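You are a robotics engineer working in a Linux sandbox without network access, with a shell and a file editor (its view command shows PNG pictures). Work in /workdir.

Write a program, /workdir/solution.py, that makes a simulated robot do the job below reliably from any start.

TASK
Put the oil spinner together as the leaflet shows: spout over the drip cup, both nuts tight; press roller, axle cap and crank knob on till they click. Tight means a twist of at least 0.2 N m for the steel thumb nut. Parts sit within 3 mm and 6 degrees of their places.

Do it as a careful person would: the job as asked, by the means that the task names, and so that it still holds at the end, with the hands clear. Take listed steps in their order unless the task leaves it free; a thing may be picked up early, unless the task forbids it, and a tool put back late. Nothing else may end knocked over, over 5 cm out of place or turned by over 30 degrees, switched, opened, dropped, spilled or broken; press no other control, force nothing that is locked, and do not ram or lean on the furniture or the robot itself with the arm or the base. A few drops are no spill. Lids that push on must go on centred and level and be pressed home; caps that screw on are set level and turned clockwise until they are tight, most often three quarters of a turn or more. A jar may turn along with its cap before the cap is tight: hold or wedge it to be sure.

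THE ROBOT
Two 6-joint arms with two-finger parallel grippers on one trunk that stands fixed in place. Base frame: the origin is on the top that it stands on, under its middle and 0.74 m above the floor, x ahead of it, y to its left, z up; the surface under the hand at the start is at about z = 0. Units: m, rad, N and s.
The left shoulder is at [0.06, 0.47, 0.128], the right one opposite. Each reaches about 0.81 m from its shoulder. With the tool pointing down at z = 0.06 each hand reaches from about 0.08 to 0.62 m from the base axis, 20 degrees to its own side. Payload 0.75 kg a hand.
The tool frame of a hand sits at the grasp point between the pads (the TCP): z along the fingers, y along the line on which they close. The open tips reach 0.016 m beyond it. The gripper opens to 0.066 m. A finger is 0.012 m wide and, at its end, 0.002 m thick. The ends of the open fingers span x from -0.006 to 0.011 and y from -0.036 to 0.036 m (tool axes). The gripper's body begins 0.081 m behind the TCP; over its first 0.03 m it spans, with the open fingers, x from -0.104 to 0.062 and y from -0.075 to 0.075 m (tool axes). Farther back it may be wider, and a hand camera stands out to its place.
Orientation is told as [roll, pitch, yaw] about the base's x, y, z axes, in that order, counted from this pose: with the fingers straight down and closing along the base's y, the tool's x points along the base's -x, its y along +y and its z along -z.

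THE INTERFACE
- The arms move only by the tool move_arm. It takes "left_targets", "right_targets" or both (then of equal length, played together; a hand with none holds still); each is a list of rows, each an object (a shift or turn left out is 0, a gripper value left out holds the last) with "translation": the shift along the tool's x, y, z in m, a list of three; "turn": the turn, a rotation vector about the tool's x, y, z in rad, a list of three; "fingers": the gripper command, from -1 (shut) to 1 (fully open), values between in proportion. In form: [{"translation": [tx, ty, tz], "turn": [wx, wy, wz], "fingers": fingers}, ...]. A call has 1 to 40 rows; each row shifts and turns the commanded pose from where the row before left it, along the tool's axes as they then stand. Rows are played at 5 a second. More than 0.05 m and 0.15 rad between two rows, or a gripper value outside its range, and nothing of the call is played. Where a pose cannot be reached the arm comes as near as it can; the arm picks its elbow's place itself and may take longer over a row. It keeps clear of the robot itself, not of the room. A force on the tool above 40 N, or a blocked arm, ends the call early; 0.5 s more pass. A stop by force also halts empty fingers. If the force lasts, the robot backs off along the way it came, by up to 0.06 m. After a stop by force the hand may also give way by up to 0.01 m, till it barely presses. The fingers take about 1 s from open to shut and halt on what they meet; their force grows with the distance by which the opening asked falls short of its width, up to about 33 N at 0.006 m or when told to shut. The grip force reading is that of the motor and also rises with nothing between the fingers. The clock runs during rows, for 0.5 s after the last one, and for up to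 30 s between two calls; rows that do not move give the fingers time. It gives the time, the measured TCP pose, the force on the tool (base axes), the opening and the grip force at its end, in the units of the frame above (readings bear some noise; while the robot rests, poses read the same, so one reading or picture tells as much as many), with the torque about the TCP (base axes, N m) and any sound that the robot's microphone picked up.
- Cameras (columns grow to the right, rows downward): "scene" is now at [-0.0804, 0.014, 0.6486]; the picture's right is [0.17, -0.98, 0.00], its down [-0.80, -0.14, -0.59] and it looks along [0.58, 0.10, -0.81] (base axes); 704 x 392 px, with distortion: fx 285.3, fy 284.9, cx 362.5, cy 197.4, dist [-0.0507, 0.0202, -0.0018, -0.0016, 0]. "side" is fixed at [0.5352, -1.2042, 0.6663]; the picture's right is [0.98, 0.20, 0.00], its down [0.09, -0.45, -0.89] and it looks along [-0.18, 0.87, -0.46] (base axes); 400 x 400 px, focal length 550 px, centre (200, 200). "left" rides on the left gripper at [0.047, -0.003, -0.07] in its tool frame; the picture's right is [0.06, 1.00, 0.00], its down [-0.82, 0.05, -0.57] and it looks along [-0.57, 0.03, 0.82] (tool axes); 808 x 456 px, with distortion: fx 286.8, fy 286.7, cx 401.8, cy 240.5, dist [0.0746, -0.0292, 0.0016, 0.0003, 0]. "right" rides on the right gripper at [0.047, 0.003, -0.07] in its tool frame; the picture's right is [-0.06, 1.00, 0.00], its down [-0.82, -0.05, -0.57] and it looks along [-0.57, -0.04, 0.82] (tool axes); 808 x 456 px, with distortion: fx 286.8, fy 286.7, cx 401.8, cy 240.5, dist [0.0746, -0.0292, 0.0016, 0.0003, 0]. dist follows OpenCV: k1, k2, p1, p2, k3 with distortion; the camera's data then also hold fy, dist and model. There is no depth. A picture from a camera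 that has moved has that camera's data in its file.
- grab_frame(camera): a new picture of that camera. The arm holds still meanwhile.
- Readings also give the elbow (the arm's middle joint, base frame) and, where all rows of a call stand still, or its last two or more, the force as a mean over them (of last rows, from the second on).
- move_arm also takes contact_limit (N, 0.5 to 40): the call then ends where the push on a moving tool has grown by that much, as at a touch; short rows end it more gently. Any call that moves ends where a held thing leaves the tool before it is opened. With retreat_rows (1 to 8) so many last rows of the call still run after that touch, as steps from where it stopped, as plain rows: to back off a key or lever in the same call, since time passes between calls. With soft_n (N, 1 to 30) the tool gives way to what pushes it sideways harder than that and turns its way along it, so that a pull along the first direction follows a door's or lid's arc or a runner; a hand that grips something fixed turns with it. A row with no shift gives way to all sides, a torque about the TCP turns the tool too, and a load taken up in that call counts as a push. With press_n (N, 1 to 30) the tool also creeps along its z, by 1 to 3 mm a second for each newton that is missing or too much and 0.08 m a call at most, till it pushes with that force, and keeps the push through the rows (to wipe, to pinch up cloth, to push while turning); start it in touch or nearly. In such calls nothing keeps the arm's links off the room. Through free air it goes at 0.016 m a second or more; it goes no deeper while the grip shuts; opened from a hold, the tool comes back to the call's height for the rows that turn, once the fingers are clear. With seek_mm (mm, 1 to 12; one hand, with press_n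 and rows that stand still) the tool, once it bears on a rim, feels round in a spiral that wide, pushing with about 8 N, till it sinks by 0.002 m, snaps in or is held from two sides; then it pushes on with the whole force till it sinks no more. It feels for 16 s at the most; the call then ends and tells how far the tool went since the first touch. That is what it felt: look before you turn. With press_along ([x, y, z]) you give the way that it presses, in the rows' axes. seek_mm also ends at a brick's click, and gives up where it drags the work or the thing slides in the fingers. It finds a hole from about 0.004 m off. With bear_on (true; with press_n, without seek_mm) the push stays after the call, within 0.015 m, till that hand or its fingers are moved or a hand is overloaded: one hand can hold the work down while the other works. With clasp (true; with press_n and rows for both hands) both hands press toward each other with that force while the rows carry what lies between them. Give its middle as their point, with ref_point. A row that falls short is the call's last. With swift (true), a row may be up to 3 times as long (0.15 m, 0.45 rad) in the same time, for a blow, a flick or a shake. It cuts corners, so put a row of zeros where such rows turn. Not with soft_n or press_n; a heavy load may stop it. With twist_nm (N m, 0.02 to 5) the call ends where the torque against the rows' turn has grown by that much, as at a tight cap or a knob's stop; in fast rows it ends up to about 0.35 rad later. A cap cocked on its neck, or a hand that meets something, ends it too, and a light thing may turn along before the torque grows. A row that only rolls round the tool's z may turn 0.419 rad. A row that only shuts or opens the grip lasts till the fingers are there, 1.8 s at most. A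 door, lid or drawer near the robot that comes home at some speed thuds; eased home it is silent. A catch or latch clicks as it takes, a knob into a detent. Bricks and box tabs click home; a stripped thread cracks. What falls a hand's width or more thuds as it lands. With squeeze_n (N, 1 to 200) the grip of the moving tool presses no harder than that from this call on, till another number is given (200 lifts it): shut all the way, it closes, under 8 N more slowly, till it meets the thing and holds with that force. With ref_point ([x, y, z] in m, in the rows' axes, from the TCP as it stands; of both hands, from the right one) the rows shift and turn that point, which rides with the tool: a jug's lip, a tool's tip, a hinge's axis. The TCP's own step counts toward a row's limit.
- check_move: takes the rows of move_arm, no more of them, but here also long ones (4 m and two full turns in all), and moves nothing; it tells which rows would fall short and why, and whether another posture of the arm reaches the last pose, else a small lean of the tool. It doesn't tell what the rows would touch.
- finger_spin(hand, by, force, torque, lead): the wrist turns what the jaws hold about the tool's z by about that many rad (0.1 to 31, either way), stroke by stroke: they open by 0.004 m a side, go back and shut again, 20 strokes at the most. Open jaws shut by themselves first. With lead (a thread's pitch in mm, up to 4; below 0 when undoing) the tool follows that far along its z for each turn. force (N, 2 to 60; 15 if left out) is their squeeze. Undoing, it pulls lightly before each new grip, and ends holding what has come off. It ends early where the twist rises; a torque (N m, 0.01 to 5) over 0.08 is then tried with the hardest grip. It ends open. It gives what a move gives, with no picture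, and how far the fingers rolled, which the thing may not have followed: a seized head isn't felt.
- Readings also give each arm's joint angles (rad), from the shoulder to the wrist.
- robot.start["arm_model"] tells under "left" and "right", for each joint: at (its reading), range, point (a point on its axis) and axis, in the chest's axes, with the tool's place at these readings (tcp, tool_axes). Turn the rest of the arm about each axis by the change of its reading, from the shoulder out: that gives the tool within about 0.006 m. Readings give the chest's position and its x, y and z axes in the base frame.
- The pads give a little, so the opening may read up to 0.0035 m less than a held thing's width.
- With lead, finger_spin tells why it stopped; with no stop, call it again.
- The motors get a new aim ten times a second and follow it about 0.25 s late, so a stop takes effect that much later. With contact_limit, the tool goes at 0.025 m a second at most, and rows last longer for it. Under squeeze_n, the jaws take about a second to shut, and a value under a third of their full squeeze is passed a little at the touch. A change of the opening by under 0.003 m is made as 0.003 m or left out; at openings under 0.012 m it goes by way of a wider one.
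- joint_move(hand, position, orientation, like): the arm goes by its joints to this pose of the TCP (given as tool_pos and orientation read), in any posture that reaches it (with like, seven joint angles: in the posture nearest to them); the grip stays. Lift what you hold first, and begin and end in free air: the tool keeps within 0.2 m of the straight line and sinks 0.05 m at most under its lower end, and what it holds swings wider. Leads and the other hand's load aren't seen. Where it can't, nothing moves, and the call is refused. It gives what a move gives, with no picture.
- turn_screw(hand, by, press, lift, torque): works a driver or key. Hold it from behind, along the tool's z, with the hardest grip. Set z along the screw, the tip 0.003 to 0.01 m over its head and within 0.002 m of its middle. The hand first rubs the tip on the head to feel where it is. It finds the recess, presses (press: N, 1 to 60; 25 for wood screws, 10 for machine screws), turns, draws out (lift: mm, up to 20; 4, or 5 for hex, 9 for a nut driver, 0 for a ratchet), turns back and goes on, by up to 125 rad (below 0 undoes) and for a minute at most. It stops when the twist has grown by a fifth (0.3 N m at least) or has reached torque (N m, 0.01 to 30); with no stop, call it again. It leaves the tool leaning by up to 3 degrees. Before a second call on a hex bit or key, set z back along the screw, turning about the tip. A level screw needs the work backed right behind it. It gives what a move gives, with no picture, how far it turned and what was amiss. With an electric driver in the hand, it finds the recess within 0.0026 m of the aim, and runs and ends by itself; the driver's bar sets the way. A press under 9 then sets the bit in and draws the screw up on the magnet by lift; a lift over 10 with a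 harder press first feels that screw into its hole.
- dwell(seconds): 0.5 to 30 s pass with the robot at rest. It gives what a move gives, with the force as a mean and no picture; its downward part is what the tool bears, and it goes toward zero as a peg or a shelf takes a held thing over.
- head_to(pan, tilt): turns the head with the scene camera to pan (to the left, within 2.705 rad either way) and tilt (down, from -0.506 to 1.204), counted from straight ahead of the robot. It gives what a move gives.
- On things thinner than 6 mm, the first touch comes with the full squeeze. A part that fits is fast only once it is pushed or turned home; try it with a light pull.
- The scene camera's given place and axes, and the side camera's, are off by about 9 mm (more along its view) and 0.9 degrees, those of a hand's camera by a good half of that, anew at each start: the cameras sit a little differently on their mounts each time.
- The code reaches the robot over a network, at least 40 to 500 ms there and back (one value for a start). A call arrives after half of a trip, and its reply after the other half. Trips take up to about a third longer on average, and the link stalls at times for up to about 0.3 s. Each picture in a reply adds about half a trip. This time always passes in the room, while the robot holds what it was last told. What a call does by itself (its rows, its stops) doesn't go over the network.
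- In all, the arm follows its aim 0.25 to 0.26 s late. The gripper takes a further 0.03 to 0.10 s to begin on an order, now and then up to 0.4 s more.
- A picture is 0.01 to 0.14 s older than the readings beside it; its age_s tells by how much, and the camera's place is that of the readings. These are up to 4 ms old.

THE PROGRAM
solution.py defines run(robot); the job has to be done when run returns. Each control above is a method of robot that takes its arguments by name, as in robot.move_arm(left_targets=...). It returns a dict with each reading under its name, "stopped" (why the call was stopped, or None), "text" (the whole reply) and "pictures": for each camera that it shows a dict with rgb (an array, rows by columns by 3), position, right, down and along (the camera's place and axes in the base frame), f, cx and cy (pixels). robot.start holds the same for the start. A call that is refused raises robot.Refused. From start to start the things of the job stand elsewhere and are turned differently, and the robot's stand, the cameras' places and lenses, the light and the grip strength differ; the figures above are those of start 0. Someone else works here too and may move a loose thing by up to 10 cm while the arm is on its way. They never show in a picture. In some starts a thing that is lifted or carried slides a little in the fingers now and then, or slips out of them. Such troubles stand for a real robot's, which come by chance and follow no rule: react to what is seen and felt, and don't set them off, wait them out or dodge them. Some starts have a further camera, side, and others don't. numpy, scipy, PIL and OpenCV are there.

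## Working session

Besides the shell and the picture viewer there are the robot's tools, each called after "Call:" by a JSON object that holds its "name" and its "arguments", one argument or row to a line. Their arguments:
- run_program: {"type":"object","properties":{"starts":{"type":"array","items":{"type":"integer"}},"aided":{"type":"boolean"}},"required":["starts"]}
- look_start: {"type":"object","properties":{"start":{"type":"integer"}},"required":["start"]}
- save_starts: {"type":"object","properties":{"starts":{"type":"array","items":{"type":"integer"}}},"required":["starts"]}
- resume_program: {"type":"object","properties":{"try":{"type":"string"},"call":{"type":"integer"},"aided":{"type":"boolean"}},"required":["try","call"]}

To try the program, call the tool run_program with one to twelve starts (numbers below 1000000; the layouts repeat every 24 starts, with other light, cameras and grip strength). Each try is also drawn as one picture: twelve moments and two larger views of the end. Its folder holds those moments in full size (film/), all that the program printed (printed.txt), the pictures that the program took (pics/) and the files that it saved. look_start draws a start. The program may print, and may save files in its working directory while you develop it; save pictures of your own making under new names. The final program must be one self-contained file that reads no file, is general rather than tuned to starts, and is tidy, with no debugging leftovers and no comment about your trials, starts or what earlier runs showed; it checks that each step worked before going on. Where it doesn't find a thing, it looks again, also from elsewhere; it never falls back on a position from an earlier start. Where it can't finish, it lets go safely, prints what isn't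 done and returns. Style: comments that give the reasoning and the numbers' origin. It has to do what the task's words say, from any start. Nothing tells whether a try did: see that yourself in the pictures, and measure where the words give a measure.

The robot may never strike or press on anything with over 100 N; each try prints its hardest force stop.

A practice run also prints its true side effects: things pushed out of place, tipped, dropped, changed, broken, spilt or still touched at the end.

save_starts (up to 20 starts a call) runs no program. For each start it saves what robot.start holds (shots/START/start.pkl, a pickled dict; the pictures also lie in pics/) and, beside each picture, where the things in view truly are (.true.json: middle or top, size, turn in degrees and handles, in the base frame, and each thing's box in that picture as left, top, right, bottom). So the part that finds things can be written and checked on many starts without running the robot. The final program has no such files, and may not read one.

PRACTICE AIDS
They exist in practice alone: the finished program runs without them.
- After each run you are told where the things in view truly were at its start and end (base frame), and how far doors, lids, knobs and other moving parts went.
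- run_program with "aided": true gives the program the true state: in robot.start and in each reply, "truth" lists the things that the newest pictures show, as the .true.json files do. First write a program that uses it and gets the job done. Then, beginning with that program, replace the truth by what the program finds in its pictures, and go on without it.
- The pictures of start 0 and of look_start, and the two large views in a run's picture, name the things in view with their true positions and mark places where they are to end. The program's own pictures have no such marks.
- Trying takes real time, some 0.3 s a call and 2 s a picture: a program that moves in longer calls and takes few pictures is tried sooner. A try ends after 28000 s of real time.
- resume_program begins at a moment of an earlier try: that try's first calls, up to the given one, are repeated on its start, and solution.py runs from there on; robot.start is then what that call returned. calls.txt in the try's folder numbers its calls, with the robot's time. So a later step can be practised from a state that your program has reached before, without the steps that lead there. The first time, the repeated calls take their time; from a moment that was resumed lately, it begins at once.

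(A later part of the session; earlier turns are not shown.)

```bash
cd /workdir; head -c 29000 src/h_job.py
```

```text
# ---------------------------------------------------------------- the job

@dataclass(eq=False)
class Step:
    """One part's place. Heights are those of its foot, in mm, in the host's frame (the base's if there is none)."""

    part: Part
    x: float
    y: float
    seat: float          # where it comes to rest
    mouth: float         # where it first needs to be centred
    clear: float         # where it is well above what it goes onto
    host: Part = None
    clicks: bool = False

    @property
    def depth(self):
        return (self.mouth - self.seat) * MM

    @property
    def lift(self):
        return (self.clear - self.seat) * MM


STEPS = [
    Step(BUSH, 0, 0, 66, 101, 121),
    Step(CUP, 0, CUP_RING, 14, 18, 75),
    Step(DRUM, 0, 0, 50, 76, 118),
    Step(BASKET, 0, 0, 76, 101, 145),
    Step(LID, 0, 0, 48.5, 96, 115, BASKET),
    Step(SLEEVE, -POST, 0, 108, 168, 188),
    Step(SLEEVE, POST, 0, 108, 168, 188),
    Step(BAR, 0, 0, 148, 172, 191),
    Step(NUT, -POST, 0, 165.4, 168, 188),
    Step(NUT, POST, 0, 165.4, 168, 188),
    Step(WHEEL, AXLE, 0, 10, 41, 58, BAR),
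    Step(ROLLER, 0, 0, 11, 24, 43, BAR, clicks=True),
    Step(CAP, AXLE, 0, 33, 41, 59, BAR, clicks=True),
    Step(KNOB, CRANK, 0, 11, 25, 45, WHEEL, clicks=True)]

HOVER = 3.5 * MM    # over a pin while the part is centred; heights are known to about 1.5 mm
NEARLY_DOWN = 6.5 * MM    # the arm trails its aim by up to 5 mm; a part that is let go falls the rest
PITCH, BAR_TOP = 1.25 * MM, 158 * MM    # of the studs' thread; where the nuts end
# Twists in N m: of a nut that meets the bar, of a tight one, and the most to give it.
SNUG, TIGHT, FIRM = 0.12, 0.21, 0.28
WRIST_FRICTION = 0.05                   # N m; what the last joint reads while it turns a loose nut
INSET = 3 * MM                          # from the tool's axis to the middle of the pads
ATTEMPTS = 7


@dataclass(eq=False)
class Load:
    """A part in the fingers. Frames are in the tool's frame."""

    part: Part
    pose: np.ndarray
    shown: np.ndarray = None    # the pose that fits its picture best, which is off a little but shows any slip
    support: float = 0.0        # of that fit
    view: View = None           # that picture


def slides_of(part):
    """The ways in which the part may move between the pads, in their frame."""
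    if part is DRUM:    # a thin, curved wall also rolls and swivels
        roll, lean, swivel, z = grid(span(-4, 4, 1) * DEG, span(-6, 6, 3) * DEG, span(-7, 7, 1) * DEG, span(-2, 10, 1.5) * MM)
        return shift(z=z) @ spin(X, roll) @ spin(Y, lean) @ spin(Z, swivel)
    most = 51 if part.radius < 20 * MM else 18    # a small part may be cocked by a pin that it has landed on
    lean, x, z = grid(span(-most, most, 3) * DEG, span(-4.5, 4.5, 1.5) * MM, span(-3, 11, 1) * MM)
    return shift(x, 0, z) @ spin(Y, lean)


def likeliest_aim(misses):
    """Where to try a part next, given the places (x, y, height over the pin) where it has landed on its pin.

    It goes on from within about 1.2 mm. From within 3 mm it sinks onto the pin's taper, the deeper the nearer.
    """
    steps = span(-6, 6, 0.25) * MM
    places = np.column_stack(grid(steps, steps))
    apart = length(places[:, None] - misses[:, :2])
    tops = misses[:, Z] + 1.2 * np.clip(3 * MM - apart, 0, 2 * MM)
    stray = len(misses) * tops.var(1) / (0.7 * MM) ** 2 + (tops.mean(1) / (1.5 * MM)) ** 2
    odds = ((1 - 0.8 * np.exp(-(apart / (1.2 * MM)) ** 4)).prod(1) * (1 + stray / 5) ** -3
            / (1 + (length(places) / (2.5 * MM)) ** 2) ** 2)
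    return places[cv2.GaussianBlur(odds.reshape(len(steps), -1), (0, 0), 3).argmax()]


class Job(Bench):
    def __init__(self, robot):
        super().__init__(robot)
        self.failed = []        # tool poses at which something went wrong
        self.wrench = None      # the arm and the grasp that turn the latest nut

    def seat_of(self, step, fitted=None):
        """The part's frame when fitted, in the base's frame."""
        host = next((thing.pose for thing in fitted or self.fitted if thing.part is step.host), EYE)
        return host @ shift(step.x * MM, step.y * MM, step.seat * MM)

    def nearest(self, things, step, seat):
        return min((thing for thing in things if thing.part is step.part), default=None,
                   key=lambda thing: length(thing.middle - (self.base @ seat)[:3, 3]))

    # ------------------------------------------------------------ measuring

    def measure_grip(self, arm, view):
        """Notes how the part sits in the fingers just after they have shut on it.

        One picture tells the lean of a small part badly, so that is taken over from how it stood on the table.
        The drum's thin wall rights itself between the pads, but the drum is large enough to show its lean.
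        """
        held = arm.held
        pad, expected = view.tool @ shift(*pad_of(held.part)), view.tool @ held.pose
        if held.part is DRUM:
            pose = view.best_motion(DRUM.body, expected, pad @ slides_of(DRUM) @ inv(pad))
            found = fit([view], DRUM.body, pose, (2, 1, 5, 0.5, 1, 1), reach=4, expected=expected, pivot=pad)
        else:
            found = fit([view], held.part.body, expected, (0.2, 0.3, 0.5, 1.5, 0.7, 0.5), reach=9, pivot=pad)
        free = fit([view], held.part.body, found.pose, (3, 6, 3, 3, 1, 3), reach=4, pivot=pad)
        note("grip", held.part.name, found.support, found.count, step_of(inv(pad) @ found.pose @ inv(expected) @ pad) / np.repeat([DEG, MM], 3),
             "free", free.support, step_of(inv(pad) @ free.pose @ inv(found.pose) @ pad) / np.repeat([DEG, MM], 3))
        show(view, [(held.part.body, found.pose)])
        held.pose, held.shown = inv(view.tool) @ found.pose, inv(view.tool) @ free.pose
        held.support, held.view = free.support, view

    def track_load(self, arm, view):
        """Brings the held part's pose up to date if it has slid in the fingers; gives the angle that it turned."""
        held, body = arm.held, arm.held.part.body
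        if arm.has_lost_load:
            raise Mishap(f"the {held.part.name} has left the fingers")
        pad, before = view.tool @ shift(*pad_of(held.part)), view.tool @ held.shown
        now = fit([view], body, before, (3, 6, 3, 3, 1, 3), reach=6, pivot=pad)
        if now.support < 0.8 * held.support:
            slid = view.best_motion(body, before, pad @ slides_of(held.part) @ inv(pad))
            other = fit([view], body, slid, (3, 3, 3, 2, 1, 2), reach=4, pivot=pad)
            note("   wide", now.support, other.support, step_of(inv(pad) @ other.pose @ inv(before) @ pad) / np.repeat([DEG, MM], 3))
            now = other if other.support > now.support + 0.12 else now
        points, pixels, normals = view.outline(body, before)
        moved = ((view.project(apply(inv(view.pose) @ now.pose @ inv(before), points)) - pixels) * normals).sum(1)
        # The fit also wanders as light and background change. So the edges that it says have moved are asked.
        gaps, strengths = held.view.edges_near(pixels, normals, 2)
        telling = (abs(moved) > 1.5) & (strengths > 0.3)
        stayed, went = (view.has_edge(pixels + (gaps + way)[:, None] * normals, normals)[telling].sum() for way in (0, moved))
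        note("slip?", held.part.name, now.support, np.sqrt(np.mean(moved ** 2)), step_of(inv(pad) @ now.pose @ inv(before) @ pad) / np.repeat([DEG, MM], 3), arm.opening / MM, "votes", len(points), telling.sum(), stayed, went)
        if went < 1.5 * stayed + 0.05 * len(points):
            return 0.0
        note("SLIPPED")
        slide = inv(view.tool) @ now.pose @ inv(held.shown)
        held.pose, held.shown, held.support, held.view = slide @ held.pose, slide @ held.shown, now.support, view
        return length(step_of(slide)[:3])

    def measure_wheel(self, view, screen):
        """The wheel turns freely, so its crank pin is looked for anew."""
        wheel = next(thing for thing in self.fitted if thing.part is WHEEL)
        seen = Thing(WHEEL, self.base @ wheel.pose)
        orient(seen, [view], screen.joined(self.things(wheel)))
        note("wheel", seen.oriented, step_of(inv(self.base @ wheel.pose) @ seen.pose) / np.repeat([DEG, MM], 3))
        if seen.oriented:
            wheel.pose = inv(self.base) @ seen.pose

    def sight_fitted(self, view, step):
        """The latest fitted part as the view shows it: in its seat or higher up its pin. And how much higher."""
        thing = self.fitted[-1]
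        self.track_base([view], Body())
        seat, others = self.base @ thing.pose, Body().joined(self.things(thing))
        higher = view.best_motion(step.part.body, seat, shift(z=span(0, step.depth + 10 * MM, 0.5 * MM)), others)
        found, other = (fit([view], step.part.body, pose, (1, 1, 0.01, 0.7, 0.7, 1.5), others, reach=4) for pose in (seat, higher))
        note("   heights", found.support, other.support, (inv(seat) @ found.pose)[Z, 3] / MM, (inv(seat) @ other.pose)[Z, 3] / MM)
        found = other if other.support > found.support + 0.08 else found    # it was felt to go down
        seen = Thing(step.part, found.pose, merit_of(view, step.part, found, others, LENIENT))
        note("seated", step.part.name, seen.merit, found.support, found.count, step_of(inv(seat) @ found.pose) / np.repeat([DEG, MM], 3))
        show(view, [(step.part.body, found.pose), (self.assembly(thing), self.base)])
        return seen, (inv(seat) @ found.pose)[Z, 3]

    # ------------------------------------------------------------ taking and putting down

    def take(self, thing, move, lift):
        arm, part = move.arm, thing.part
        self.approach(arm, thing.pose @ move.grasp, lift, open_for(part))
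        self.measure(thing, arm.look())
        arm.glide(thing.pose @ move.grasp)
        self.measure(thing, arm.look())
        arm.settle(thing.pose @ move.grasp, pad_of(part), 1.5 * MM)
        arm.grip(0, squeeze_n=part.squeeze)
        note("gripped", part.name, arm.opening / MM, arm.reading("finger_force"))
        if not max(part.width / 2, part.width - 4) < arm.opening / MM < part.width + 2:
            raise Mishap(f"the fingers did not shut on the {part.name}")
        grip = inv(arm.pose) @ thing.pose
        self.loose.remove(thing)
        arm.held, arm.moves = Load(part, shift(y=-apply(grip @ move.grasp, pad_of(part))[Y]) @ grip), 0
        self.measure_grip(arm, arm.look())
        arm.withdraw()

    def let_go(self, arm):
        arm.grip(open_for(arm.held.part))
        arm.held, arm.moves = None, 0
        arm.withdraw()

    def set_down(self, arm, target=None):
        """Puts the held part on the table, at the target or wherever it suits."""
        part, router = arm.held.part, Router.for_held(arm, self.failed)
        stop, grasp, price = router.cheapest_of([router.stop(target, self.room())] if target is not None else [])
        if not np.isfinite(price):
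            stop, grasp, price = router.cheapest_of(router.spots(self.room(), part.rests))
        if not np.isfinite(price):
            raise Mishap(f"no place to put the {part.name} down")
        pose = stop.pose @ grasp @ arm.held.pose
        self.approach(arm, pose @ inv(arm.held.pose), stop.lift)
        self.track_load(arm, arm.look())
        arm.glide(shift(z=4 * MM) @ pose @ inv(arm.held.pose))
        arm.glide(shift(z=-1.5 * MM) @ pose @ inv(arm.held.pose), 0.2, free=False)
        self.loose.append(Thing(part, pose))
        self.let_go(arm)
        self.measure(self.loose[-1], arm.look())
        return self.loose[-1]

    def bring(self, thing, step):
        """Gets the thing into a hand that can fit it; gives the last move."""
        for _ in range(4):
            if not thing.oriented:
                self.inspect(thing)
            room, router = self.room(thing), Router.for_loose(self.arms, thing, self.failed)
            seat = self.base @ self.seat_of(step)
            aside, rise = length((thing.pose - seat)[:2, 3]), (thing.pose - seat)[Z, 3]
            lift = max(lift_for(step.part), step.lift - rise) if aside < 5 * MM else None
            start = router.stop(thing.pose, room.above(thing.bottom), lift)
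            move = router.first_move(start, self.goal_for(router, step, room, seat), direct=not thing.askew)
            if move is None:
                break
            note("move", thing.part.name, move.arm.side, move.final, np.arctan2(-(thing.pose @ move.grasp)[Z, X], -(thing.pose @ move.grasp)[Z, Z]) / DEG)
            self.take(thing, move, start.lift)
            if move.final:
                return move
            thing = self.set_down(move.arm, move.target)
        raise Mishap(f"no grip takes the {thing.part.name} to its place")

    def goal_for(self, router, step, room, seat):
        """The router's stop at the step's place. For a nut the grasps are priced by the strokes that they allow."""
        extra = 0.0
        if step.part is NUT:
            tilts = np.arctan2(-router.grasps[0, :, Z, X], -router.grasps[0, :, Z, Z]).round(6)
            arcs = np.array([[-np.diff(free_arc(arm, room, seat, grasp, open_for(NUT)))[0] if 0 <= tilt < 50 * DEG else 0.0
                              for grasp, tilt in zip(router.grasps[0], tilts)] for arm in self.arms])
            prices = 40 / (arcs + 0.01) + 25 * (tilts != 0)
            extra = np.where(arcs > 0.7, prices - prices.min(), np.inf)[:, None]
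        return router.stop(seat, room, step.lift, extra)

    def make_way(self):
        """Moves to free places those parts that the growing spinner would box in before their turn comes."""
        fitted, waiting = [], list(self.loose)
        for step in STEPS:
            seat = self.seat_of(step, fitted)
            thing = self.nearest(waiting, step, seat)
            if thing:
                waiting.remove(thing)
                spinner = [(BASE, self.base)] + [(other.part.body, self.base @ other.pose) for other in fitted]
                router = Router.for_loose(self.arms, thing, self.failed)
                later = self.room(things=spinner + [(other.part.body, other.pose) for other in waiting])
                price = router.cheapest_of([router.stop(thing.pose, later)])[2]
                note("later", thing.part.name, price)
                if price > 4 and router.cheapest_of([router.stop(thing.pose, self.room(thing))])[2] < price - 1:
                    if not thing.oriented and thing.lean:
                        self.inspect(thing)
                    start = router.stop(thing.pose, self.room(thing))
                    goal = router.stop(self.base @ seat, self.room(things=spinner + self.things(thing)[1:]), step.lift)
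                    move = router.first_move(start, goal, direct=False)
                    if move:
                        self.take(thing, move, start.lift)
                        waiting.append(self.set_down(move.arm, move.target))
                        waiting[-1].oriented = thing.oriented
            fitted.append(Thing(step.part, seat))

    # ------------------------------------------------------------ fitting

    def mount(self, arm, step, heading):
        """Centres the held part over its place and lowers it there."""
        held, part = arm.held, step.part

        def seat():
            return self.base @ self.seat_of(step) @ spin(Z, heading)

        def tool_at(height, aside=(0, 0)):
            return seat() @ shift(*aside, height) @ inv(held.pose)

        def place():
            return (inv(seat()) @ arm.pose @ held.pose)[:3, 3]

        def height():
            return place()[Z]

        def measure():
            """Whether the hand's camera makes out the base past the part."""
            view = arm.look()
            if self.track_load(arm, view) > 8 * DEG:    # more than the way in was planned for
                raise Mishap(f"the {part.name} has turned in the fingers")
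            screen = Body().joined([(part.body, view.tool @ held.pose)])
            seen = self.track_base([view], screen)
            if step.host is WHEEL:
                self.measure_wheel(view, screen)
            show(view, [(part.body, view.tool @ held.pose), (self.assembly(), self.base)])
            note("   off", step_of(inv(seat()) @ view.tool @ held.pose) / np.repeat([DEG, MM], 3))
            return seen

        self.approach(arm, tool_at(0), step.lift)
        if not measure() and self.spot_base():
            raise Mishap("the base has been moved")
        # Aiming 9 mm down the pin presses with some 10 N if the part lands on top, which its grip still bears.
        # A part that has gone on trails that aim by up to 2.5 mm; one that has not stays on the pin's taper.
        entered = max(step.depth - 5.5 * MM, min(step.depth, 4 * MM))
        aside, misses = (0, 0), []
        for _ in range(10):
            arm.glide(tool_at(step.depth + 2 * HOVER, aside), 0.3)    # a long way down may overshoot by 6 mm
            measure()
            miss = arm.settle(tool_at(step.depth + HOVER, aside), held.pose[:3, 3], 0.7 * MM, (2 if part.is_round else 0.3) * DEG)
            note("settled", miss / MM, (height() - step.depth) / MM)
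            arm.glide(tool_at(max(step.depth - 9 * MM, -2 * MM), aside), 0.15, free=False)
            note("in", (height() - step.depth) / MM, step_of(inv(seat()) @ arm.pose @ held.pose) / np.repeat([DEG, MM], 3), arm.reading("contact_force"))
            if entered < height() < step.depth - 2.5 * MM:    # on the taper, or only trailing: the same push tells
                aside = place()[:2]
                arm.glide(tool_at(height() - 8 * MM, aside), 0.15, free=False)
                note("in2", (height() - step.depth) / MM, step_of(inv(seat()) @ arm.pose @ held.pose) / np.repeat([DEG, MM], 3), arm.reading("contact_force"))
            if height() < entered:
                break
            note("BLOCKED")
            misses.append(place() - (0, 0, step.depth))
            arm.glide(tool_at(step.depth + 3 * HOVER, aside), 0.3)
            aside = likeliest_aim(np.array(misses))
        else:
            raise Mishap(f"the {part.name} does not go onto its pin")
        if step.depth > 8 * MM:
            arm.glide(tool_at(0, aside), 0.2, free=False)
            note("down", step_of(inv(seat()) @ arm.pose @ held.pose) / np.repeat([DEG, MM], 3), arm.reading("contact_force"))
        # A part that binds on its pins is worked down by small moves to all sides.
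        for way in np.arange(8) * 135 * DEG:
            if part is not DRUM and not step.clicks and height() > 3 * MM:
                lean = step_of(inv(seat()) @ arm.pose @ held.pose)[:3]
                wish = nudge(np.r_[-lean, 2 * MM * np.cos(way), 2 * MM * np.sin(way), -2 * MM])
                arm.glide(seat() @ shift(*aside) @ wish @ inv(held.pose), 0.3, free=False)
                note("JIGGLE", way / DEG, step_of(inv(seat()) @ arm.pose @ held.pose) / np.repeat([DEG, MM], 3), arm.reading("contact_force"))
        # The fork leaves the spout two degrees either way, and holds it 13 mm up if it lands on a prong.
        for turn in np.array([3, -3, 6, -6, 9, -9]) * DEG:
            if part is DRUM and height() > NEARLY_DOWN:
                note("FORK", turn / DEG)
                arm.glide(tool_at(18 * MM), 0.3, free=False)
                heading = turn
                arm.glide(tool_at(18 * MM), 0.2, free=False)
                arm.glide(tool_at(0), 0.2, free=False)
        if height() > NEARLY_DOWN:
            raise Mishap(f"the {part.name} does not go all the way down")
        home = tool_at(0, aside)
        if step.host is BAR:    # the bar has play, and the pin has just told where it is, to about a millimetre
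            bar = next(thing for thing in self.fitted if thing.part is BAR)
            bar.pose = shift(*0.5 * apply(spin(Z, heading), place())[:2]) @ bar.pose
        if step.clicks:
            self.press(arm, home)

    def press(self, arm, home):
        """Aims deeper and deeper below the home pose until the part clicks; the wrist is kept from giving way."""
        wish = home
        while "snap" not in self.link.heard:
            if arm.reading("contact_force")[Z] > 34 or (home - wish)[Z, 3] > 60 * MM or self.link.reply["stopped"]:
                raise Mishap(f"the {arm.held.part.name} does not click")
            righting = nudge(np.r_[0.5 * step_of(home @ inv(arm.pose))[:3], 0, 0, -4 * MM])
            wish = about(apply(wish @ arm.held.pose, (0, 0, 0)), righting) @ wish
            arm.drive(arm.solve(wish)[0], free=False)
            note("press", (home - wish)[Z, 3] / MM, step_of(inv(home @ arm.held.pose) @ arm.pose @ arm.held.pose) / np.repeat([DEG, MM], 3), arm.reading("contact_force"))
        arm.drive(arm.solve(home)[0], free=False)

    def tighten(self, step):
        """Screws the latest nut down in strokes, whether it has just been set on or has been let go half way."""
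        (arm, grasp), nut, opening = self.wrench, self.fitted[-1], open_for(NUT)
        upright = grasp[Z, Z] < -0.999
        high, low = free_arc(arm, self.room(nut), self.base @ self.seat_of(step), grasp, opening)
        if high - low < 0.65:
            raise Mishap("there is no room to turn the nut")

        def hand(heading, rise=0.0, inset=0.0):
            return self.base @ nut.pose @ spin(Z, heading) @ shift(z=rise) @ grasp @ shift(-inset)

        def heading():
            return low - 0.2 + (yaw_of(inv(self.base @ nut.pose) @ arm.pose @ inv(grasp)) - low + 0.2) % (2 * np.pi)

        def swing(end, rate, rise=0.0, inset=0.0):
            start = heading()
            path = arm.solve(hand(start + eased(int(abs(end - start) / rate) + 2) * (end - start), rise, inset))[0]
            if upright and not rise:    # only the last joint has to move
                path = np.c_[np.tile(arm.angles[:5], (len(path), 1)), path[:, 5]]
            return path

        def turns_left():
            return (nut.pose[Z, 3] - BAR_TOP) / PITCH

        def twist():
            """Only the torque about the tool's own axis is free of the other joints' friction."""
            axis = arm.pose[:3, Z]
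            return (-axis @ arm.reading("wrist_torque") - WRIST_FRICTION) / -axis[Z]

        def give_way():
            """The nut centres the shut fingers. If that pulls the hand aside, the base is not where it was thought."""
            aside = (inv(hand(heading())) @ arm.pose)[Y, 3]
            self.base = shift(*0.6 * aside * arm.pose[:2, Y]) @ self.base

        def regrip(room_needed, inset=0.0):
            arm.grip(opening)
            if heading() - low < room_needed and upright:
                arm.drive(swing(high, 0.4))
            elif heading() - low < room_needed:
                arm.drive(np.vstack([arm.straight(hand(heading(), 18 * MM)), swing(high, 0.13, 18 * MM)]))
                arm.glide(hand(high), 0.3)
            miss = arm.settle(hand(min(heading(), high), inset=inset), pad_of(NUT), 0.7 * MM, 4 * DEG)
            arm.grip(0)
            note("   regrip", miss / MM, arm.opening / MM, arm.reading("wrist_torque"))
            if abs(arm.opening / MM - NUT.width) > 3:
                raise Mishap("the fingers did not shut on the nut")
            give_way()

        def stroke(turn, rise=0.0):
            """Whether the nut has met resistance."""
            start = heading()
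            path = swing(max(start - turn, low), 0.4 if upright and turn > 1 and not rise else 0.12, rise)
            stopped = arm.drive(path, free=False, twist_nm=SNUG)["stopped"]
            nut.pose[Z, 3] = max(nut.pose[Z, 3] - (start - heading()) / (2 * np.pi) * PITCH, BAR_TOP)
            note("stroke", start - heading(), turns_left(), (stopped or "")[:50], twist(), arm.reading("wrist_torque"), arm.reading("contact_force"),
                 step_of(inv(hand(heading())) @ arm.pose) / np.repeat([DEG, MM], 3), arm.opening / MM)
            give_way()
            return bool(stopped) or twist() > SNUG

        def wring():
            """Turns on in small steps, over one of the nut's twelve flats at most; gives the greatest twist.

            The pads slip at about 0.26 N m, and then the nut rolls along them. So it is held in their middle.
            """
            regrip(0.6, INSET)
            start, most = heading(), 0.0
            for turn in span(0.075, 0.6, 0.075):
                arm.drive(swing(start - turn, 0.1, inset=INSET), free=False)
                note("   wring", start - heading(), twist(), arm.reading("wrist_torque"), arm.reading("contact_force"), step_of(inv(hand(heading(), inset=INSET)) @ arm.pose)[3:] / MM, arm.opening / MM)
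                slipping, most = twist() < most + 0.01, max(twist(), most)
                if most > FIRM or (slipping and most > TIGHT + 0.03):
                    break
            return most

        if arm.held:
            arm.held = None
            stroke(3.0, -3 * MM)    # pressing lightly, for the thread to catch
        else:
            self.approach(arm, hand(high), step.lift, opening)
            self.track_base([arm.look()], Body())
            arm.glide(hand(high), 0.3)
            regrip(0)
        # The last third of a turn is made in short strokes. The thread may have caught up to two turns late.
        wrings = []
        for _ in range(int(turns_left() * 2 * np.pi / (high - low)) + 40):
            if heading() - low < 0.3:
                regrip(0.3)
            if stroke(max((turns_left() - 0.35) * 2 * np.pi, 0.5)):
                for _ in range(2 if turns_left() < 1 else 0):
                    wrings.append(wring())
                    if wrings[-1] > FIRM or sum(most > TIGHT for most in wrings) > 1:
                        arm.grip(opening)
                        arm.withdraw()
                        return self.follow_base()    # the twist may have turned it
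                regrip(0.6)
        raise Mishap("the nut does not get tight")

    def place(self, step):
        """Fetches the step's part and puts it in its place; a nut is screwed down, too."""
        part, seat = step.part, self.base @ self.seat_of(step)
        self.recount()
        thing = self.nearest(self.loose, step, self.seat_of(step))
        if thing is None:
            raise Mishap(f"the {part.name} is nowhere to be seen")
        move = self.bring(thing, step)
        arm, heading = move.arm, 0.0
        if part is NUT:
            self.wrench = arm, spin(Z, -yaw_of(move.grasp @ DOWNWARD)) @ move.grasp
            heading = free_arc(arm, self.room(), seat, self.wrench[1], open_for(NUT))[0] - yaw_of(move.grasp @ DOWNWARD)
        elif part.is_round:
            router = Router.for_held(arm, self.failed)
            _, grasp, price = router.cheapest_of([router.stop(seat, self.room(), step.lift)])
            if not np.isfinite(price):
                raise Mishap(f"the {part.name} cannot be fitted with this grip")
            heading = yaw_of(grasp @ arm.held.pose)
        self.link.heard = ""
        try:
            self.mount(arm, step, heading)
        except Mishap:
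            if arm.errand and arm.has_lost_load:    # it may have dropped onto its pin; the check will tell
                self.fitted.append(Thing(part, self.seat_of(step)))
            raise
        self.fitted.append(Thing(part, self.seat_of(step)))
        if part is NUT:
            self.tighten(step)
        else:
            self.let_go(arm)
        return arm

    def check(self, step, view=None):
        """Makes sure that the part sits in its place; else it counts as a loose one again."""
        thing, sights = self.fitted[-1], []
        for attempt in range(3):
            if attempt == 1:
                self.follow_base()
            placed = Thing(step.part, self.base @ thing.pose)
            view = view or self.look_closely(placed, step.part.body, EYE[None], self.around(thing))
            sights.append(self.sight_fitted(view, step))
            seen, rise = sights[-1]
            if seen.merit > 0.8 * CONVINCING and rise < 3.5 * MM:    # heights are seen to about 2.5 mm
                break
            view = None
        else:
            note("NOT SEATED")
            self.fitted.pop()
            seen, rise = max(sights, key=lambda sight: sight[0].merit)
            if seen.merit > CONVINCING:
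                self.loose.append(seen)
            self.last_seen, self.tumbled = seen.middle, True
            raise Mishap(f"the {step.part.name} does not sit in its place")
        if step.part is DRUM:
            view = self.look_closely(placed, DRUM.mark, EYE[None], self.around(thing))
            orient(placed, [view], self.around(thing))
            note("drum yaw", placed.oriented, step_of(inv(self.base @ thing.pose) @ placed.pose) / np.repeat([DEG, MM], 3))
            if placed.oriented and abs(yaw_of(inv(self.base) @ placed.pose)) > 12 * DEG:    # beside the fork
                self.fitted.pop()
                self.loose.append(placed)
                raise Mishap("the spout is not over the cup")

    def do(self, step):
        """Does the step, or what is lef
```

```bash
cd /workdir; tail -c +28900 src/h_job.py; cat src/i_run.py; cat src/g_bench.py
```

```text
ap("the spout is not over the cup")

    def do(self, step):
        """Does the step, or what is left of it."""
        if len(self.fitted) > STEPS.index(step):
            self.check(step)
            if step.part is NUT:
                self.tighten(step)
            elif step.clicks and "snap" not in self.link.heard:
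                self.loose.append(Thing(step.part, self.base @ self.fitted.pop().pose))
        if len(self.fitted) == STEPS.index(step):
            arm = self.place(step)
            if step.part is not NUT:    # a nut's twist is proof enough
                self.check(step, arm.look())

    # ------------------------------------------------------------ when things go wrong

    def recount(self):
        """Searches for the parts that are neither fitted nor known to lie somewhere."""
        missing = [step.part for step in STEPS]
        for thing in self.loose + self.fitted:
            missing.remove(thing.part)
        if missing:
            self.search(missing)

    def clear_hands(self):
        """Gets both hands empty and up in the free air."""
        for arm in self.arms:
            if arm.has_lost_load:
                self.last_seen, self.tumbled, arm.held = arm.pose[:3, 3], True, None
            if arm.errand:
                self.failed.append(arm.errand[0])
                if not arm.held:
                    arm.grip(min(max(arm.opening + 2 * PLAY, 40 * MM), FULL_OPENING))
                arm.withdraw(free=False)
            if arm.held:
                thing = self.set_down(arm)
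                thing.oriented = thing.part.mark is None
        if self.base is not None:
            self.go_home()

    def persist(self, action, *arguments):
        """Whether the action has worked in the end. After a mishap it begins anew with clear hands."""
        for attempt in range(ATTEMPTS):
            try:
                if attempt:
                    self.clear_hands()
                if attempt and self.head is not None:
                    self.follow_base()
                action(*arguments)
                return True
            except (Mishap, ValueError, LookupError) as trouble:    # the last two from a picture that shows nothing
                print(f"Trouble: {trouble}.")
                note("MISHAP", trouble, "" if isinstance(trouble, Mishap) else traceback.format_exc())
        return False

def run(robot):
    job, left = Job(robot), list(STEPS)
    if job.persist(job.survey, [step.part for step in STEPS]):
        job.persist(job.make_way)
        while left and job.persist(job.do, left[0]):
            left.pop(0)
    if not job.persist(job.clear_hands):
        print("Not done: the hands could not be brought clear.")
    if left:
        print("Not done:", ", ".join(step.part.name for step in left) + ".")
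    else:
        print("The oil spinner is put together.")
# ---------------------------------------------------------------- the bench

# How far off the arms may be, from the robot's description: the shoulder's frame, the joints' zeros, the camera.
ERROR_SPREAD = np.repeat([0.3 * DEG, 4 * MM, 2.5 * DEG, 2.5 * DEG, 0.6 * DEG, 5 * MM], 3)
SIGHT = unit(np.array([-0.36, 0, 0.93]))    # tool frame: the middle of what the open fingers leave in view
CALIBRATION_VIEWS = 8

# Places (x, y) that the left hand looks at to see its half of the table, and then to see behind things.
LOOKOUTS = [(0.5, 0.05), (0.52, 0.33), (0.32, 0.3), (0.1, 0.2)]
FURTHER_LOOKOUTS = [(0.2, 0.02), (0.4, 0.18), (0.6, 0.22), (0.45, 0.48), (0.26, 0.46), (0.1, 0.33)]


def whitener(weight, turn, place):
    """Scales a pose's error to unit size, given a fit's weight and what no picture can better."""
    floor = np.diag(np.repeat([turn, place], 3) ** 2)
    return np.linalg.cholesky(np.linalg.inv(np.linalg.inv(weight + np.eye(6)) + floor)).T


class Bench:
    """The robot at its table, and what is known of the things on it."""

    def __init__(self, robot):
        self.link = Link(robot)
        self.arms = [Arm(self.link, side) for side in ("left", "right")]
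        self.base = self.leaflet = None
        self.head = None    # where the head's camera truly is, once the survey is over
        self.loose, self.fitted = [], []
        self.last_seen = np.array([0.3, 0.0, 0.0])    # where a search for a lost part begins
        self.tumbled = False                          # whether a part may have fallen over
        self.random = np.random.default_rng(0)
        self.robot_cloud = ROBOT.surface(12 * MM)

    def things(self, without=None):
        """Bodies and poses (room) of all that is on the table."""
        return ([(BASE, self.base)] + [(t.part.body, self.base @ t.pose) for t in self.fitted if t is not without]
                + [(t.part.body, t.pose) for t in self.loose if t is not without])

    def assembly(self, without=None):
        """The base and what is fitted to it, as one body."""
        return BASE.joined([(thing.part.body, thing.pose) for thing in self.fitted if thing is not without])

    def around(self, thing=None):
        """All that could hide the thing, as one body."""
        return Body().joined(self.things(thing) + [(LEAFLET, self.leaflet), (ROBOT, EYE)])

    def room(self, without=None, things=None):
        clouds = [apply(pose, body.cloud) for body, pose in things or self.things(without)]
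        return Room(np.vstack(clouds + [self.robot_cloud, apply(self.leaflet, LEAFLET.surface(15 * MM))]),
                    apply(self.leaflet, (LEAFLET_DEPTH, 0, 0))[X])

    # ------------------------------------------------------------ getting about

    def home(self, arm):
        """Joint angles at which the arm is out of the other's way and hides nothing from the head."""
        return arm.solve(arm.root @ shift(0.2, 0, 0.19) @ DOWNWARD)[0]

    def travel(self, arm, goal, opening=None):
        """Takes the hand, and what it holds, to the joint angles by a free way; the other arm makes room first."""
        for other in self.arms:
            if other is not arm and abs(other.angles - self.home(other)).max() > 10 * DEG:
                self.follow_way(other, self.home(other))
        self.follow_way(arm, goal, opening)

    def approach(self, arm, goal, lift, opening=None):
        """Takes the hand to a place straight above the goal."""
        self.travel(arm, arm.solve(shift(z=lift) @ goal)[0], opening)
        arm.errand = goal, lift

    def go_home(self):
        for arm in self.arms:
            self.follow_way(arm, self.home(arm))

    def follow_way(self, arm, goal, opening=None):
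        load = arm.held and Hull.round_load(arm.held.part, arm.held.pose)
        stations = self.room().way(arm, goal, max(arm.opening, opening or 0), load)
        if stations is None:
            raise Mishap(f"no free way for the {arm.side} hand")
        if len(stations) > 1:
            arm.drive(arm.swept(stations, 0.7 if load else 1.0), opening=opening)

    def viewpoints(self, arm, point, distances, height=0.0):
        """Free joint angles from which the hand's camera has the point in the clear, and the camera's places."""
        bearing = np.arctan2(*(point - arm.root[:3, 3])[1::-1])
        heading, tilt, roll, distance = grid(bearing + span(-120, 120, 20) * DEG, span(-30, 45, 15) * DEG,
                                             span(-30, 30, 15) * DEG, distances)
        hands = spin(Z, heading) @ spin(Y, -tilt) @ spin(X, roll) @ DOWNWARD
        eyes = point - distance[:, None] * (hands[:, :3, :3] @ SIGHT)
        hands[:, :3, 3] = eyes - hands[:, :3, :3] @ arm.mount[:3, 3]
        angles, spare = arm.solve(hands)
        usable = (spare > 10 * MM) & (abs(angles[:, 3]) < 1.0) & (hands[:, Z, 3] > height)
        gaps, heights = self.room().gap(arm, angles[usable], FULL_OPENING)
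        usable[usable] = (gaps > FAR_ENOUGH - MM) & (heights > 50 * MM)
        return angles[usable], eyes[usable]

    # ------------------------------------------------------------ the arms' errors

    def sight_fingers(self, arm):
        """Where the fingers are, seen from the hand's camera; this tells how the camera sits on the hand."""
        view = arm.look()
        view.pose, view.mount = arm.mount, None
        fingers = Body(*[Wire(*edge) for side in (-1, 1) for edge in finger_edges(view.opening, side)])
        roll, x, y, z = grid(span(-2, 2, 1) * DEG, *[span(-9, 9, 1.5) * MM] * 3)
        light = view.tones[..., 0]
        outlines = np.maximum(light, 0.7 * np.median(light[:150]))    # blots out the edges within the dark fingers
        pose = view.best_motion(fingers, EYE, shift(x, y, z) @ spin(Z, roll), image=outlines, blur=1.5)
        found = fit([view], fingers, pose, (2, 2, 2, 10, 10, 10), reach=6, pivot=EYE)
        return [(inv(view.pose) @ found.pose, whitener(found.weight, 0.05 * DEG, 0.15 * MM))] * int(found.support > 0.6)

    def sight_base(self, view, doubt):
        """The base as the view shows it, when the camera may point wrong by doubt (degrees)."""
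        green = view.tones[..., 2] - 1.5 * view.tones[..., 1]
        pitch, yaw, roll = grid(*[span(-doubt, doubt, 0.8) * DEG] * 2, span(-doubt / 2, doubt / 2, 2) * DEG)
        motions = view.pose @ spin(X, pitch) @ spin(Y, yaw) @ spin(Z, roll) @ inv(view.pose)
        return fit([view], BASE, view.best_motion(BASE, self.base, motions, image=green, blur=2), (5, 5, 5, 30, 30, 30), reach=12)

    def calibrate(self):
        """Measures both arms' errors and the base's place by looking at the base from many postures."""
        fingers, sights, views = {arm: [] for arm in self.arms}, {arm: [] for arm in self.arms}, []
        for arm in self.arms:
            for opening in (45 * MM, 25 * MM, FULL_OPENING):
                arm.grip(opening)
                fingers[arm] += self.sight_fingers(arm)
                self.solve_errors(fingers, sights)
        for arm in self.arms:
            # High enough to clear the posts (168 mm) even with the errors still unknown.
            angles, _ = self.viewpoints(arm, apply(self.base, (0, -0.03, 0.04)), (0.27, 0.36), height=0.22)
            chosen = [angles[length(angles - angles.mean(0)).argmin()]]
            while len(chosen) < CALIBRATION_VIEWS + 4:    # unlike postures, and some to spare
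                chosen.append(angles[length((angles[:, None] - chosen) * [2, 2, 1.5, 1, 1, 0.5]).min(1).argmax()])
            spare = chosen[CALIBRATION_VIEWS:]
            for goal in chosen[:1] + sorted(chosen[1:CALIBRATION_VIEWS], key=lambda goal: goal[5]) + spare:
                if len(sights[arm]) < CALIBRATION_VIEWS:
                    self.travel(arm, goal)
                    view = arm.look()
                    found = self.sight_base(view, (12, 7, 4)[min(len(sights[arm]), 2)])
                    note("sight", arm.side, found.support, found.count, step_of(inv(self.base) @ found.pose) / np.repeat([DEG, MM], 3))
                    if found.support > 0.5 and found.count > 100:
                        sights[arm].append((view.angles, inv(view.pose) @ found.pose, whitener(found.weight, 0.07 * DEG, 0.4 * MM)))
                        self.solve_errors(fingers, sights)
                    views.append((arm, view))
            if len(sights[arm]) < CALIBRATION_VIEWS - 3:
                raise Mishap(f"the {arm.side} hand's camera does not make out the base")
        if self.solve_errors(fingers, sights) > 1.6:    # twice the usual
            raise Mishap("the sights of the base do not agree")
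        for arm, view in views:
            arm.place_view(view)
        return [view for _, view in views]

    def solve_errors(self, fingers, sights):
        """The arms' errors and the base's place on the table that explain all sights best; gives the misfit."""
        def misfit(values):
            base = shift(*values[:2]) @ spin(Z, values[2])
            result = [(values[:3] - start[:3]) / [0.1, 0.1, 0.3]]
            for arm, errors in zip(self.arms, values[3:].reshape(2, -1)):
                arm.set_errors(errors)
                result += [errors / ERROR_SPREAD] + [scale @ step_of(arm.mount @ seen) for seen, scale in fingers[arm]]
                if sights[arm]:
                    angles, seen, scale = map(np.array, zip(*sights[arm]))
                    stray = step_of(about(-base[:3, 3], arm.pose_at(angles) @ arm.mount @ seen @ inv(base)))
                    result.append((scale @ stray[..., None]).ravel())
            return np.concatenate(result)

        start = np.r_[self.base[:2, 3], yaw_of(self.base), self.arms[0].errors, self.arms[1].errors]
        values = least_squares(misfit, start, loss="soft_l1", f_scale=2, x_scale=0.01, max_nfev=30).x
        self.base = shift(*values[:2]) @ spin(Z, values[2])
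        note("solve", np.sqrt(np.mean(misfit(values) ** 2)))
        return np.sqrt(np.mean(np.minimum(misfit(values) ** 2, 16)))    # a single bad sight is outvoted

    # ------------------------------------------------------------ keeping track of the base

    def track_base(self, views, screen, least=2 * MM):
        """Follows the base, which slides if a hand pushes it; gives whether the views make it out.

        Only the base's own edges count, as the parts on it have play. One close view places it to about a
        millimetre, which is no better than it is known; so a change of less than least is let be.
        """
        others, spread = screen.joined(self.things()[1:]), (0.01, 0.01, 0.5, 2, 2, 0.5)
        found = fit(views, BASE, self.base, spread, others, reach=4)
        if found.support < 0.5 and found.count > 100:
            x, y, yaw = grid(*[span(-10, 10, 1.5) * MM] * 2, span(-4, 4, 1) * DEG)
            pose = views[0].best_motion(BASE, self.base, about(self.base[:3, 3], shift(x, y) @ spin(Z, yaw)), others)
            other = fit(views, BASE, pose, spread, others, reach=4)
            note("   wide base", found.support, other.support)
            found = other if other.support > found.support + 0.15 else found
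        seen = found.support > 0.4 and found.support * found.count > 55
        posts = [(-POST * MM, 0, 0), (POST * MM, 0, 0)]
        moved = length(apply(flattened(found.pose), posts) - apply(self.base, posts)).max()
        note("base", found.support, found.count, step_of(inv(self.base) @ found.pose)[2:] / [DEG, MM, MM, MM], moved / MM)
        if seen and moved > least:
            note("BASE MOVED", moved / MM)
            self.base = flattened(found.pose)
        return seen

    def spot_base(self):
        """Follows the base with the head's camera if it is far from where it was; gives whether it is."""
        scene = View(self.link.picture("scene"))
        scene.pose = self.head
        here = fit([scene], self.assembly(), self.base, (0.1, 0.1, 0.5, 1.5, 1.5, 1), reach=2)
        there = here if here.support > 0.55 else find_base(scene, self.assembly())
        note("spot", here.support, there.support)
        moved = there.support > max(here.support + 0.15, 0.3)
        self.base = flattened(there.pose) if moved else self.base
        return moved

    def follow_base(self):
        """Makes sure where the base is: roughly with the head's camera, finely with those of the empty hands."""
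        self.spot_base()
        views = [view for arm in self.arms for view in self.look_at(arm, apply(self.base, (0, -0.04, 0)), 0.25)]
        if views:
            self.track_base(views, Body(), 0.8 * MM)

    # ------------------------------------------------------------ looking for things

    def look_at(self, arm, point, height=0.13):
        """Views (one, or none) of a point from as nearly above as may be, with the hand over the tallest part."""
        angles, eyes = self.viewpoints(arm, point, (0.3,), height)
        if not len(angles):
            return []
        price = -2 * unit(eyes - point)[:, Z] + 0.15 * length(angles - arm.angles) + 0.2 * length(angles[:, 3::2])
        self.travel(arm, angles[price.argmin()], FULL_OPENING)
        return [arm.look()]

    def lookouts(self, places):
        return [(arm, np.array([x, side * y, 0])) for arm, side in zip(self.arms[::-1], (-1, 1)) for x, y in places]

    def take_in(self, parts, views):
        """Adds those of the parts that the views show to the loose things; gives the others."""
        known, missing = self.things() + [(LEAFLET, self.leaflet), (ROBOT, EYE)], list(parts)
        for thing in find(parts, views, known, Body().joined(known[-2:-1]), self.tumbled):
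            note("found", thing.part.name, thing.merit, thing.middle, thing.lean)
            self.loose.append(thing)
            missing.remove(thing.part)
            if thing.part in (BAR, WHEEL, ROLLER, CAP) and thing.lean == UPRIGHT:    # marks that show from above
                orient(thing, nearest_views(views, thing.middle, 3), self.around(thing))
        return missing

    def survey(self, parts):
        """Finds the base and the leaflet with the head's camera, then the arms' errors, then the parts."""
        for arm in self.arms if self.base is None else []:    # at the start the hands are high above everything
            arm.take_aim()
            arm.drive(arm.swept([arm.angles, self.home(arm)]))
        for pan, tilt in ((0.0, 0.95), (0.3, 0.8), (-0.3, 0.8), (0.0, 1.15)):
            self.link.call("head_to", pan=pan, tilt=tilt)
            scene = View(self.link.picture("scene"))
            found = find_base(scene, BASE)
            if found.support > 0.45:
                break
        else:
            raise Mishap("the spinner's base is nowhere to be seen")
        self.base, self.leaflet, self.loose = flattened(found.pose), find_leaflet(scene), []
        views = self.calibrate()
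        leaflet = self.base @ inv(flattened(found.pose)) @ self.leaflet
        self.leaflet = fit(nearest_views(views, leaflet[:3, 3], 6), LEAFLET, leaflet,
                           (0.01, 0.01, 3, 15, 15, 0.01), Body().joined(self.things()), reach=12).pose
        for arm, point in self.lookouts(LOOKOUTS):
            views += self.look_at(arm, point)
        self.take_in(parts, views)
        self.head = self.base @ inv(found.pose) @ scene.pose

    def look_round(self, point):
        """Views of a point from five unlike sides, with the hands above anything that may lie on the spinner."""
        places = [(arm, angles, unit(eye - point)) for arm in self.arms
                  for angles, eye in zip(*self.viewpoints(arm, point, (0.28, 0.36), 0.23))]
        if not places:
            return []
        sides = np.array([side for _, _, side in places]) + self.random.normal(0, 0.05, (len(places), 3))
        chosen = [sides[:, Z].argmax()]
        while len(chosen) < 5:
            chosen.append((length(sides[:, None] - sides[chosen]).min(1) * sides[:, Z]).argmax())
        views = []
        for arm, angles, _ in sorted((places[k] for k in chosen), key=lambda place: (place[0].side, place[1][5])):
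            self.travel(arm, angles, FULL_OPENING)
            views.append(arm.look())
        return views

    def search(self, parts):
        """Looks for parts, first where one was last seen and then farther and farther from there."""
        near, parts = self.last_seen, list(parts)
        views = self.look_round(np.r_[near[:2], 0.05]) if self.tumbled else []
        dump("hunt", views, parts, near, self.things(), self.leaflet)
        for part in list(parts) if views else []:
            thing = find_fallen(part, views, self.things(), near)
            if thing:
                note("fallen", part.name, thing.merit, thing.middle, lean_of(thing.pose) / DEG, thing.askew)
                self.loose.append(thing)
                parts.remove(part)
        nearest = min(self.arms, key=lambda arm: length(arm.root[:3, 3] - near))
        places = sorted(self.lookouts(LOOKOUTS + FURTHER_LOOKOUTS), key=lambda place: length(place[1] - near))
        for arm, point in [(nearest, near * (1, 1, 0))] + places:
            views = self.look_at(arm, point) if parts else []
            parts = self.take_in(parts, views) if views else parts
        self.tumbled |= bool(parts)

    def look_closely(self, thing, mark, turns, others):
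        """A view from where a mark on the thing would show best, over the turns that it may have."""
        turns, choices = turns[::len(turns) // 12 + 1], []
        for arm in self.arms:
            angles, eyes = self.viewpoints(arm, thing.middle, np.array([0.14, 0.18, 0.23]) + thing.part.radius)
            for k in self.random.permutation(len(eyes))[:160]:
                seen = len(mark_outlines(thing, mark, turns, eyes[k], 500, others)[0]) / length(eyes[k] - thing.middle)
                choices.append((seen / (1 + 0.04 * length(angles[k] - arm.angles) + 0.1 * abs(angles[k, 3])), arm, angles[k]))
        if not choices:
            raise Mishap(f"no hand gets a view of the {thing.part.name}")
        _, arm, angles = max(choices, key=lambda choice: choice[0])
        self.travel(arm, angles, FULL_OPENING)
        return arm.look()

    def inspect(self, thing):
        """Looks at the thing from one side after another until it is plain which way it faces."""
        views, turns = [], thing.part.turns
        for _ in range(5):
            views.append(self.look_closely(thing, thing.part.mark, turns, self.around(thing)))
            self.measure(thing, views[-1])
            turns = orient(thing, views, self.around(thing))
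            if thing.oriented:
                return
        raise Mishap(f"cannot tell which way the {thing.part.name} faces")

    def measure(self, thing, view):
        """Corrects a loose thing's place from a near view, or forgets it if it is no longer there."""
        others = self.around(thing)
        if len(view.outline(thing.part.body, thing.pose, others)[0]) > 30:
            seen = weigh(view, thing, others, 8)
            note("measure", thing.part.name, seen.merit, (seen.middle - thing.middle) / MM)
            show(view, [(thing.part.body, seen.pose)])
            if seen.merit < 0.7 * CONVINCING:
                self.loose.remove(thing)
                self.last_seen = thing.middle
                raise Mishap(f"the {thing.part.name} is no longer where it was")
            thing.pose = seen.pose
            if thing.part.mark is HOLE: note("   hole", hole_votes(view, thing, others))
            if thing.oriented and thing.part.mark is HOLE and np.diff(hole_votes(view, thing, others)) > 0.6:
                thing.pose = thing.pose @ thing.part.turns[1]
                raise Mishap(f"the {thing.part.name} lies the other way round")
```

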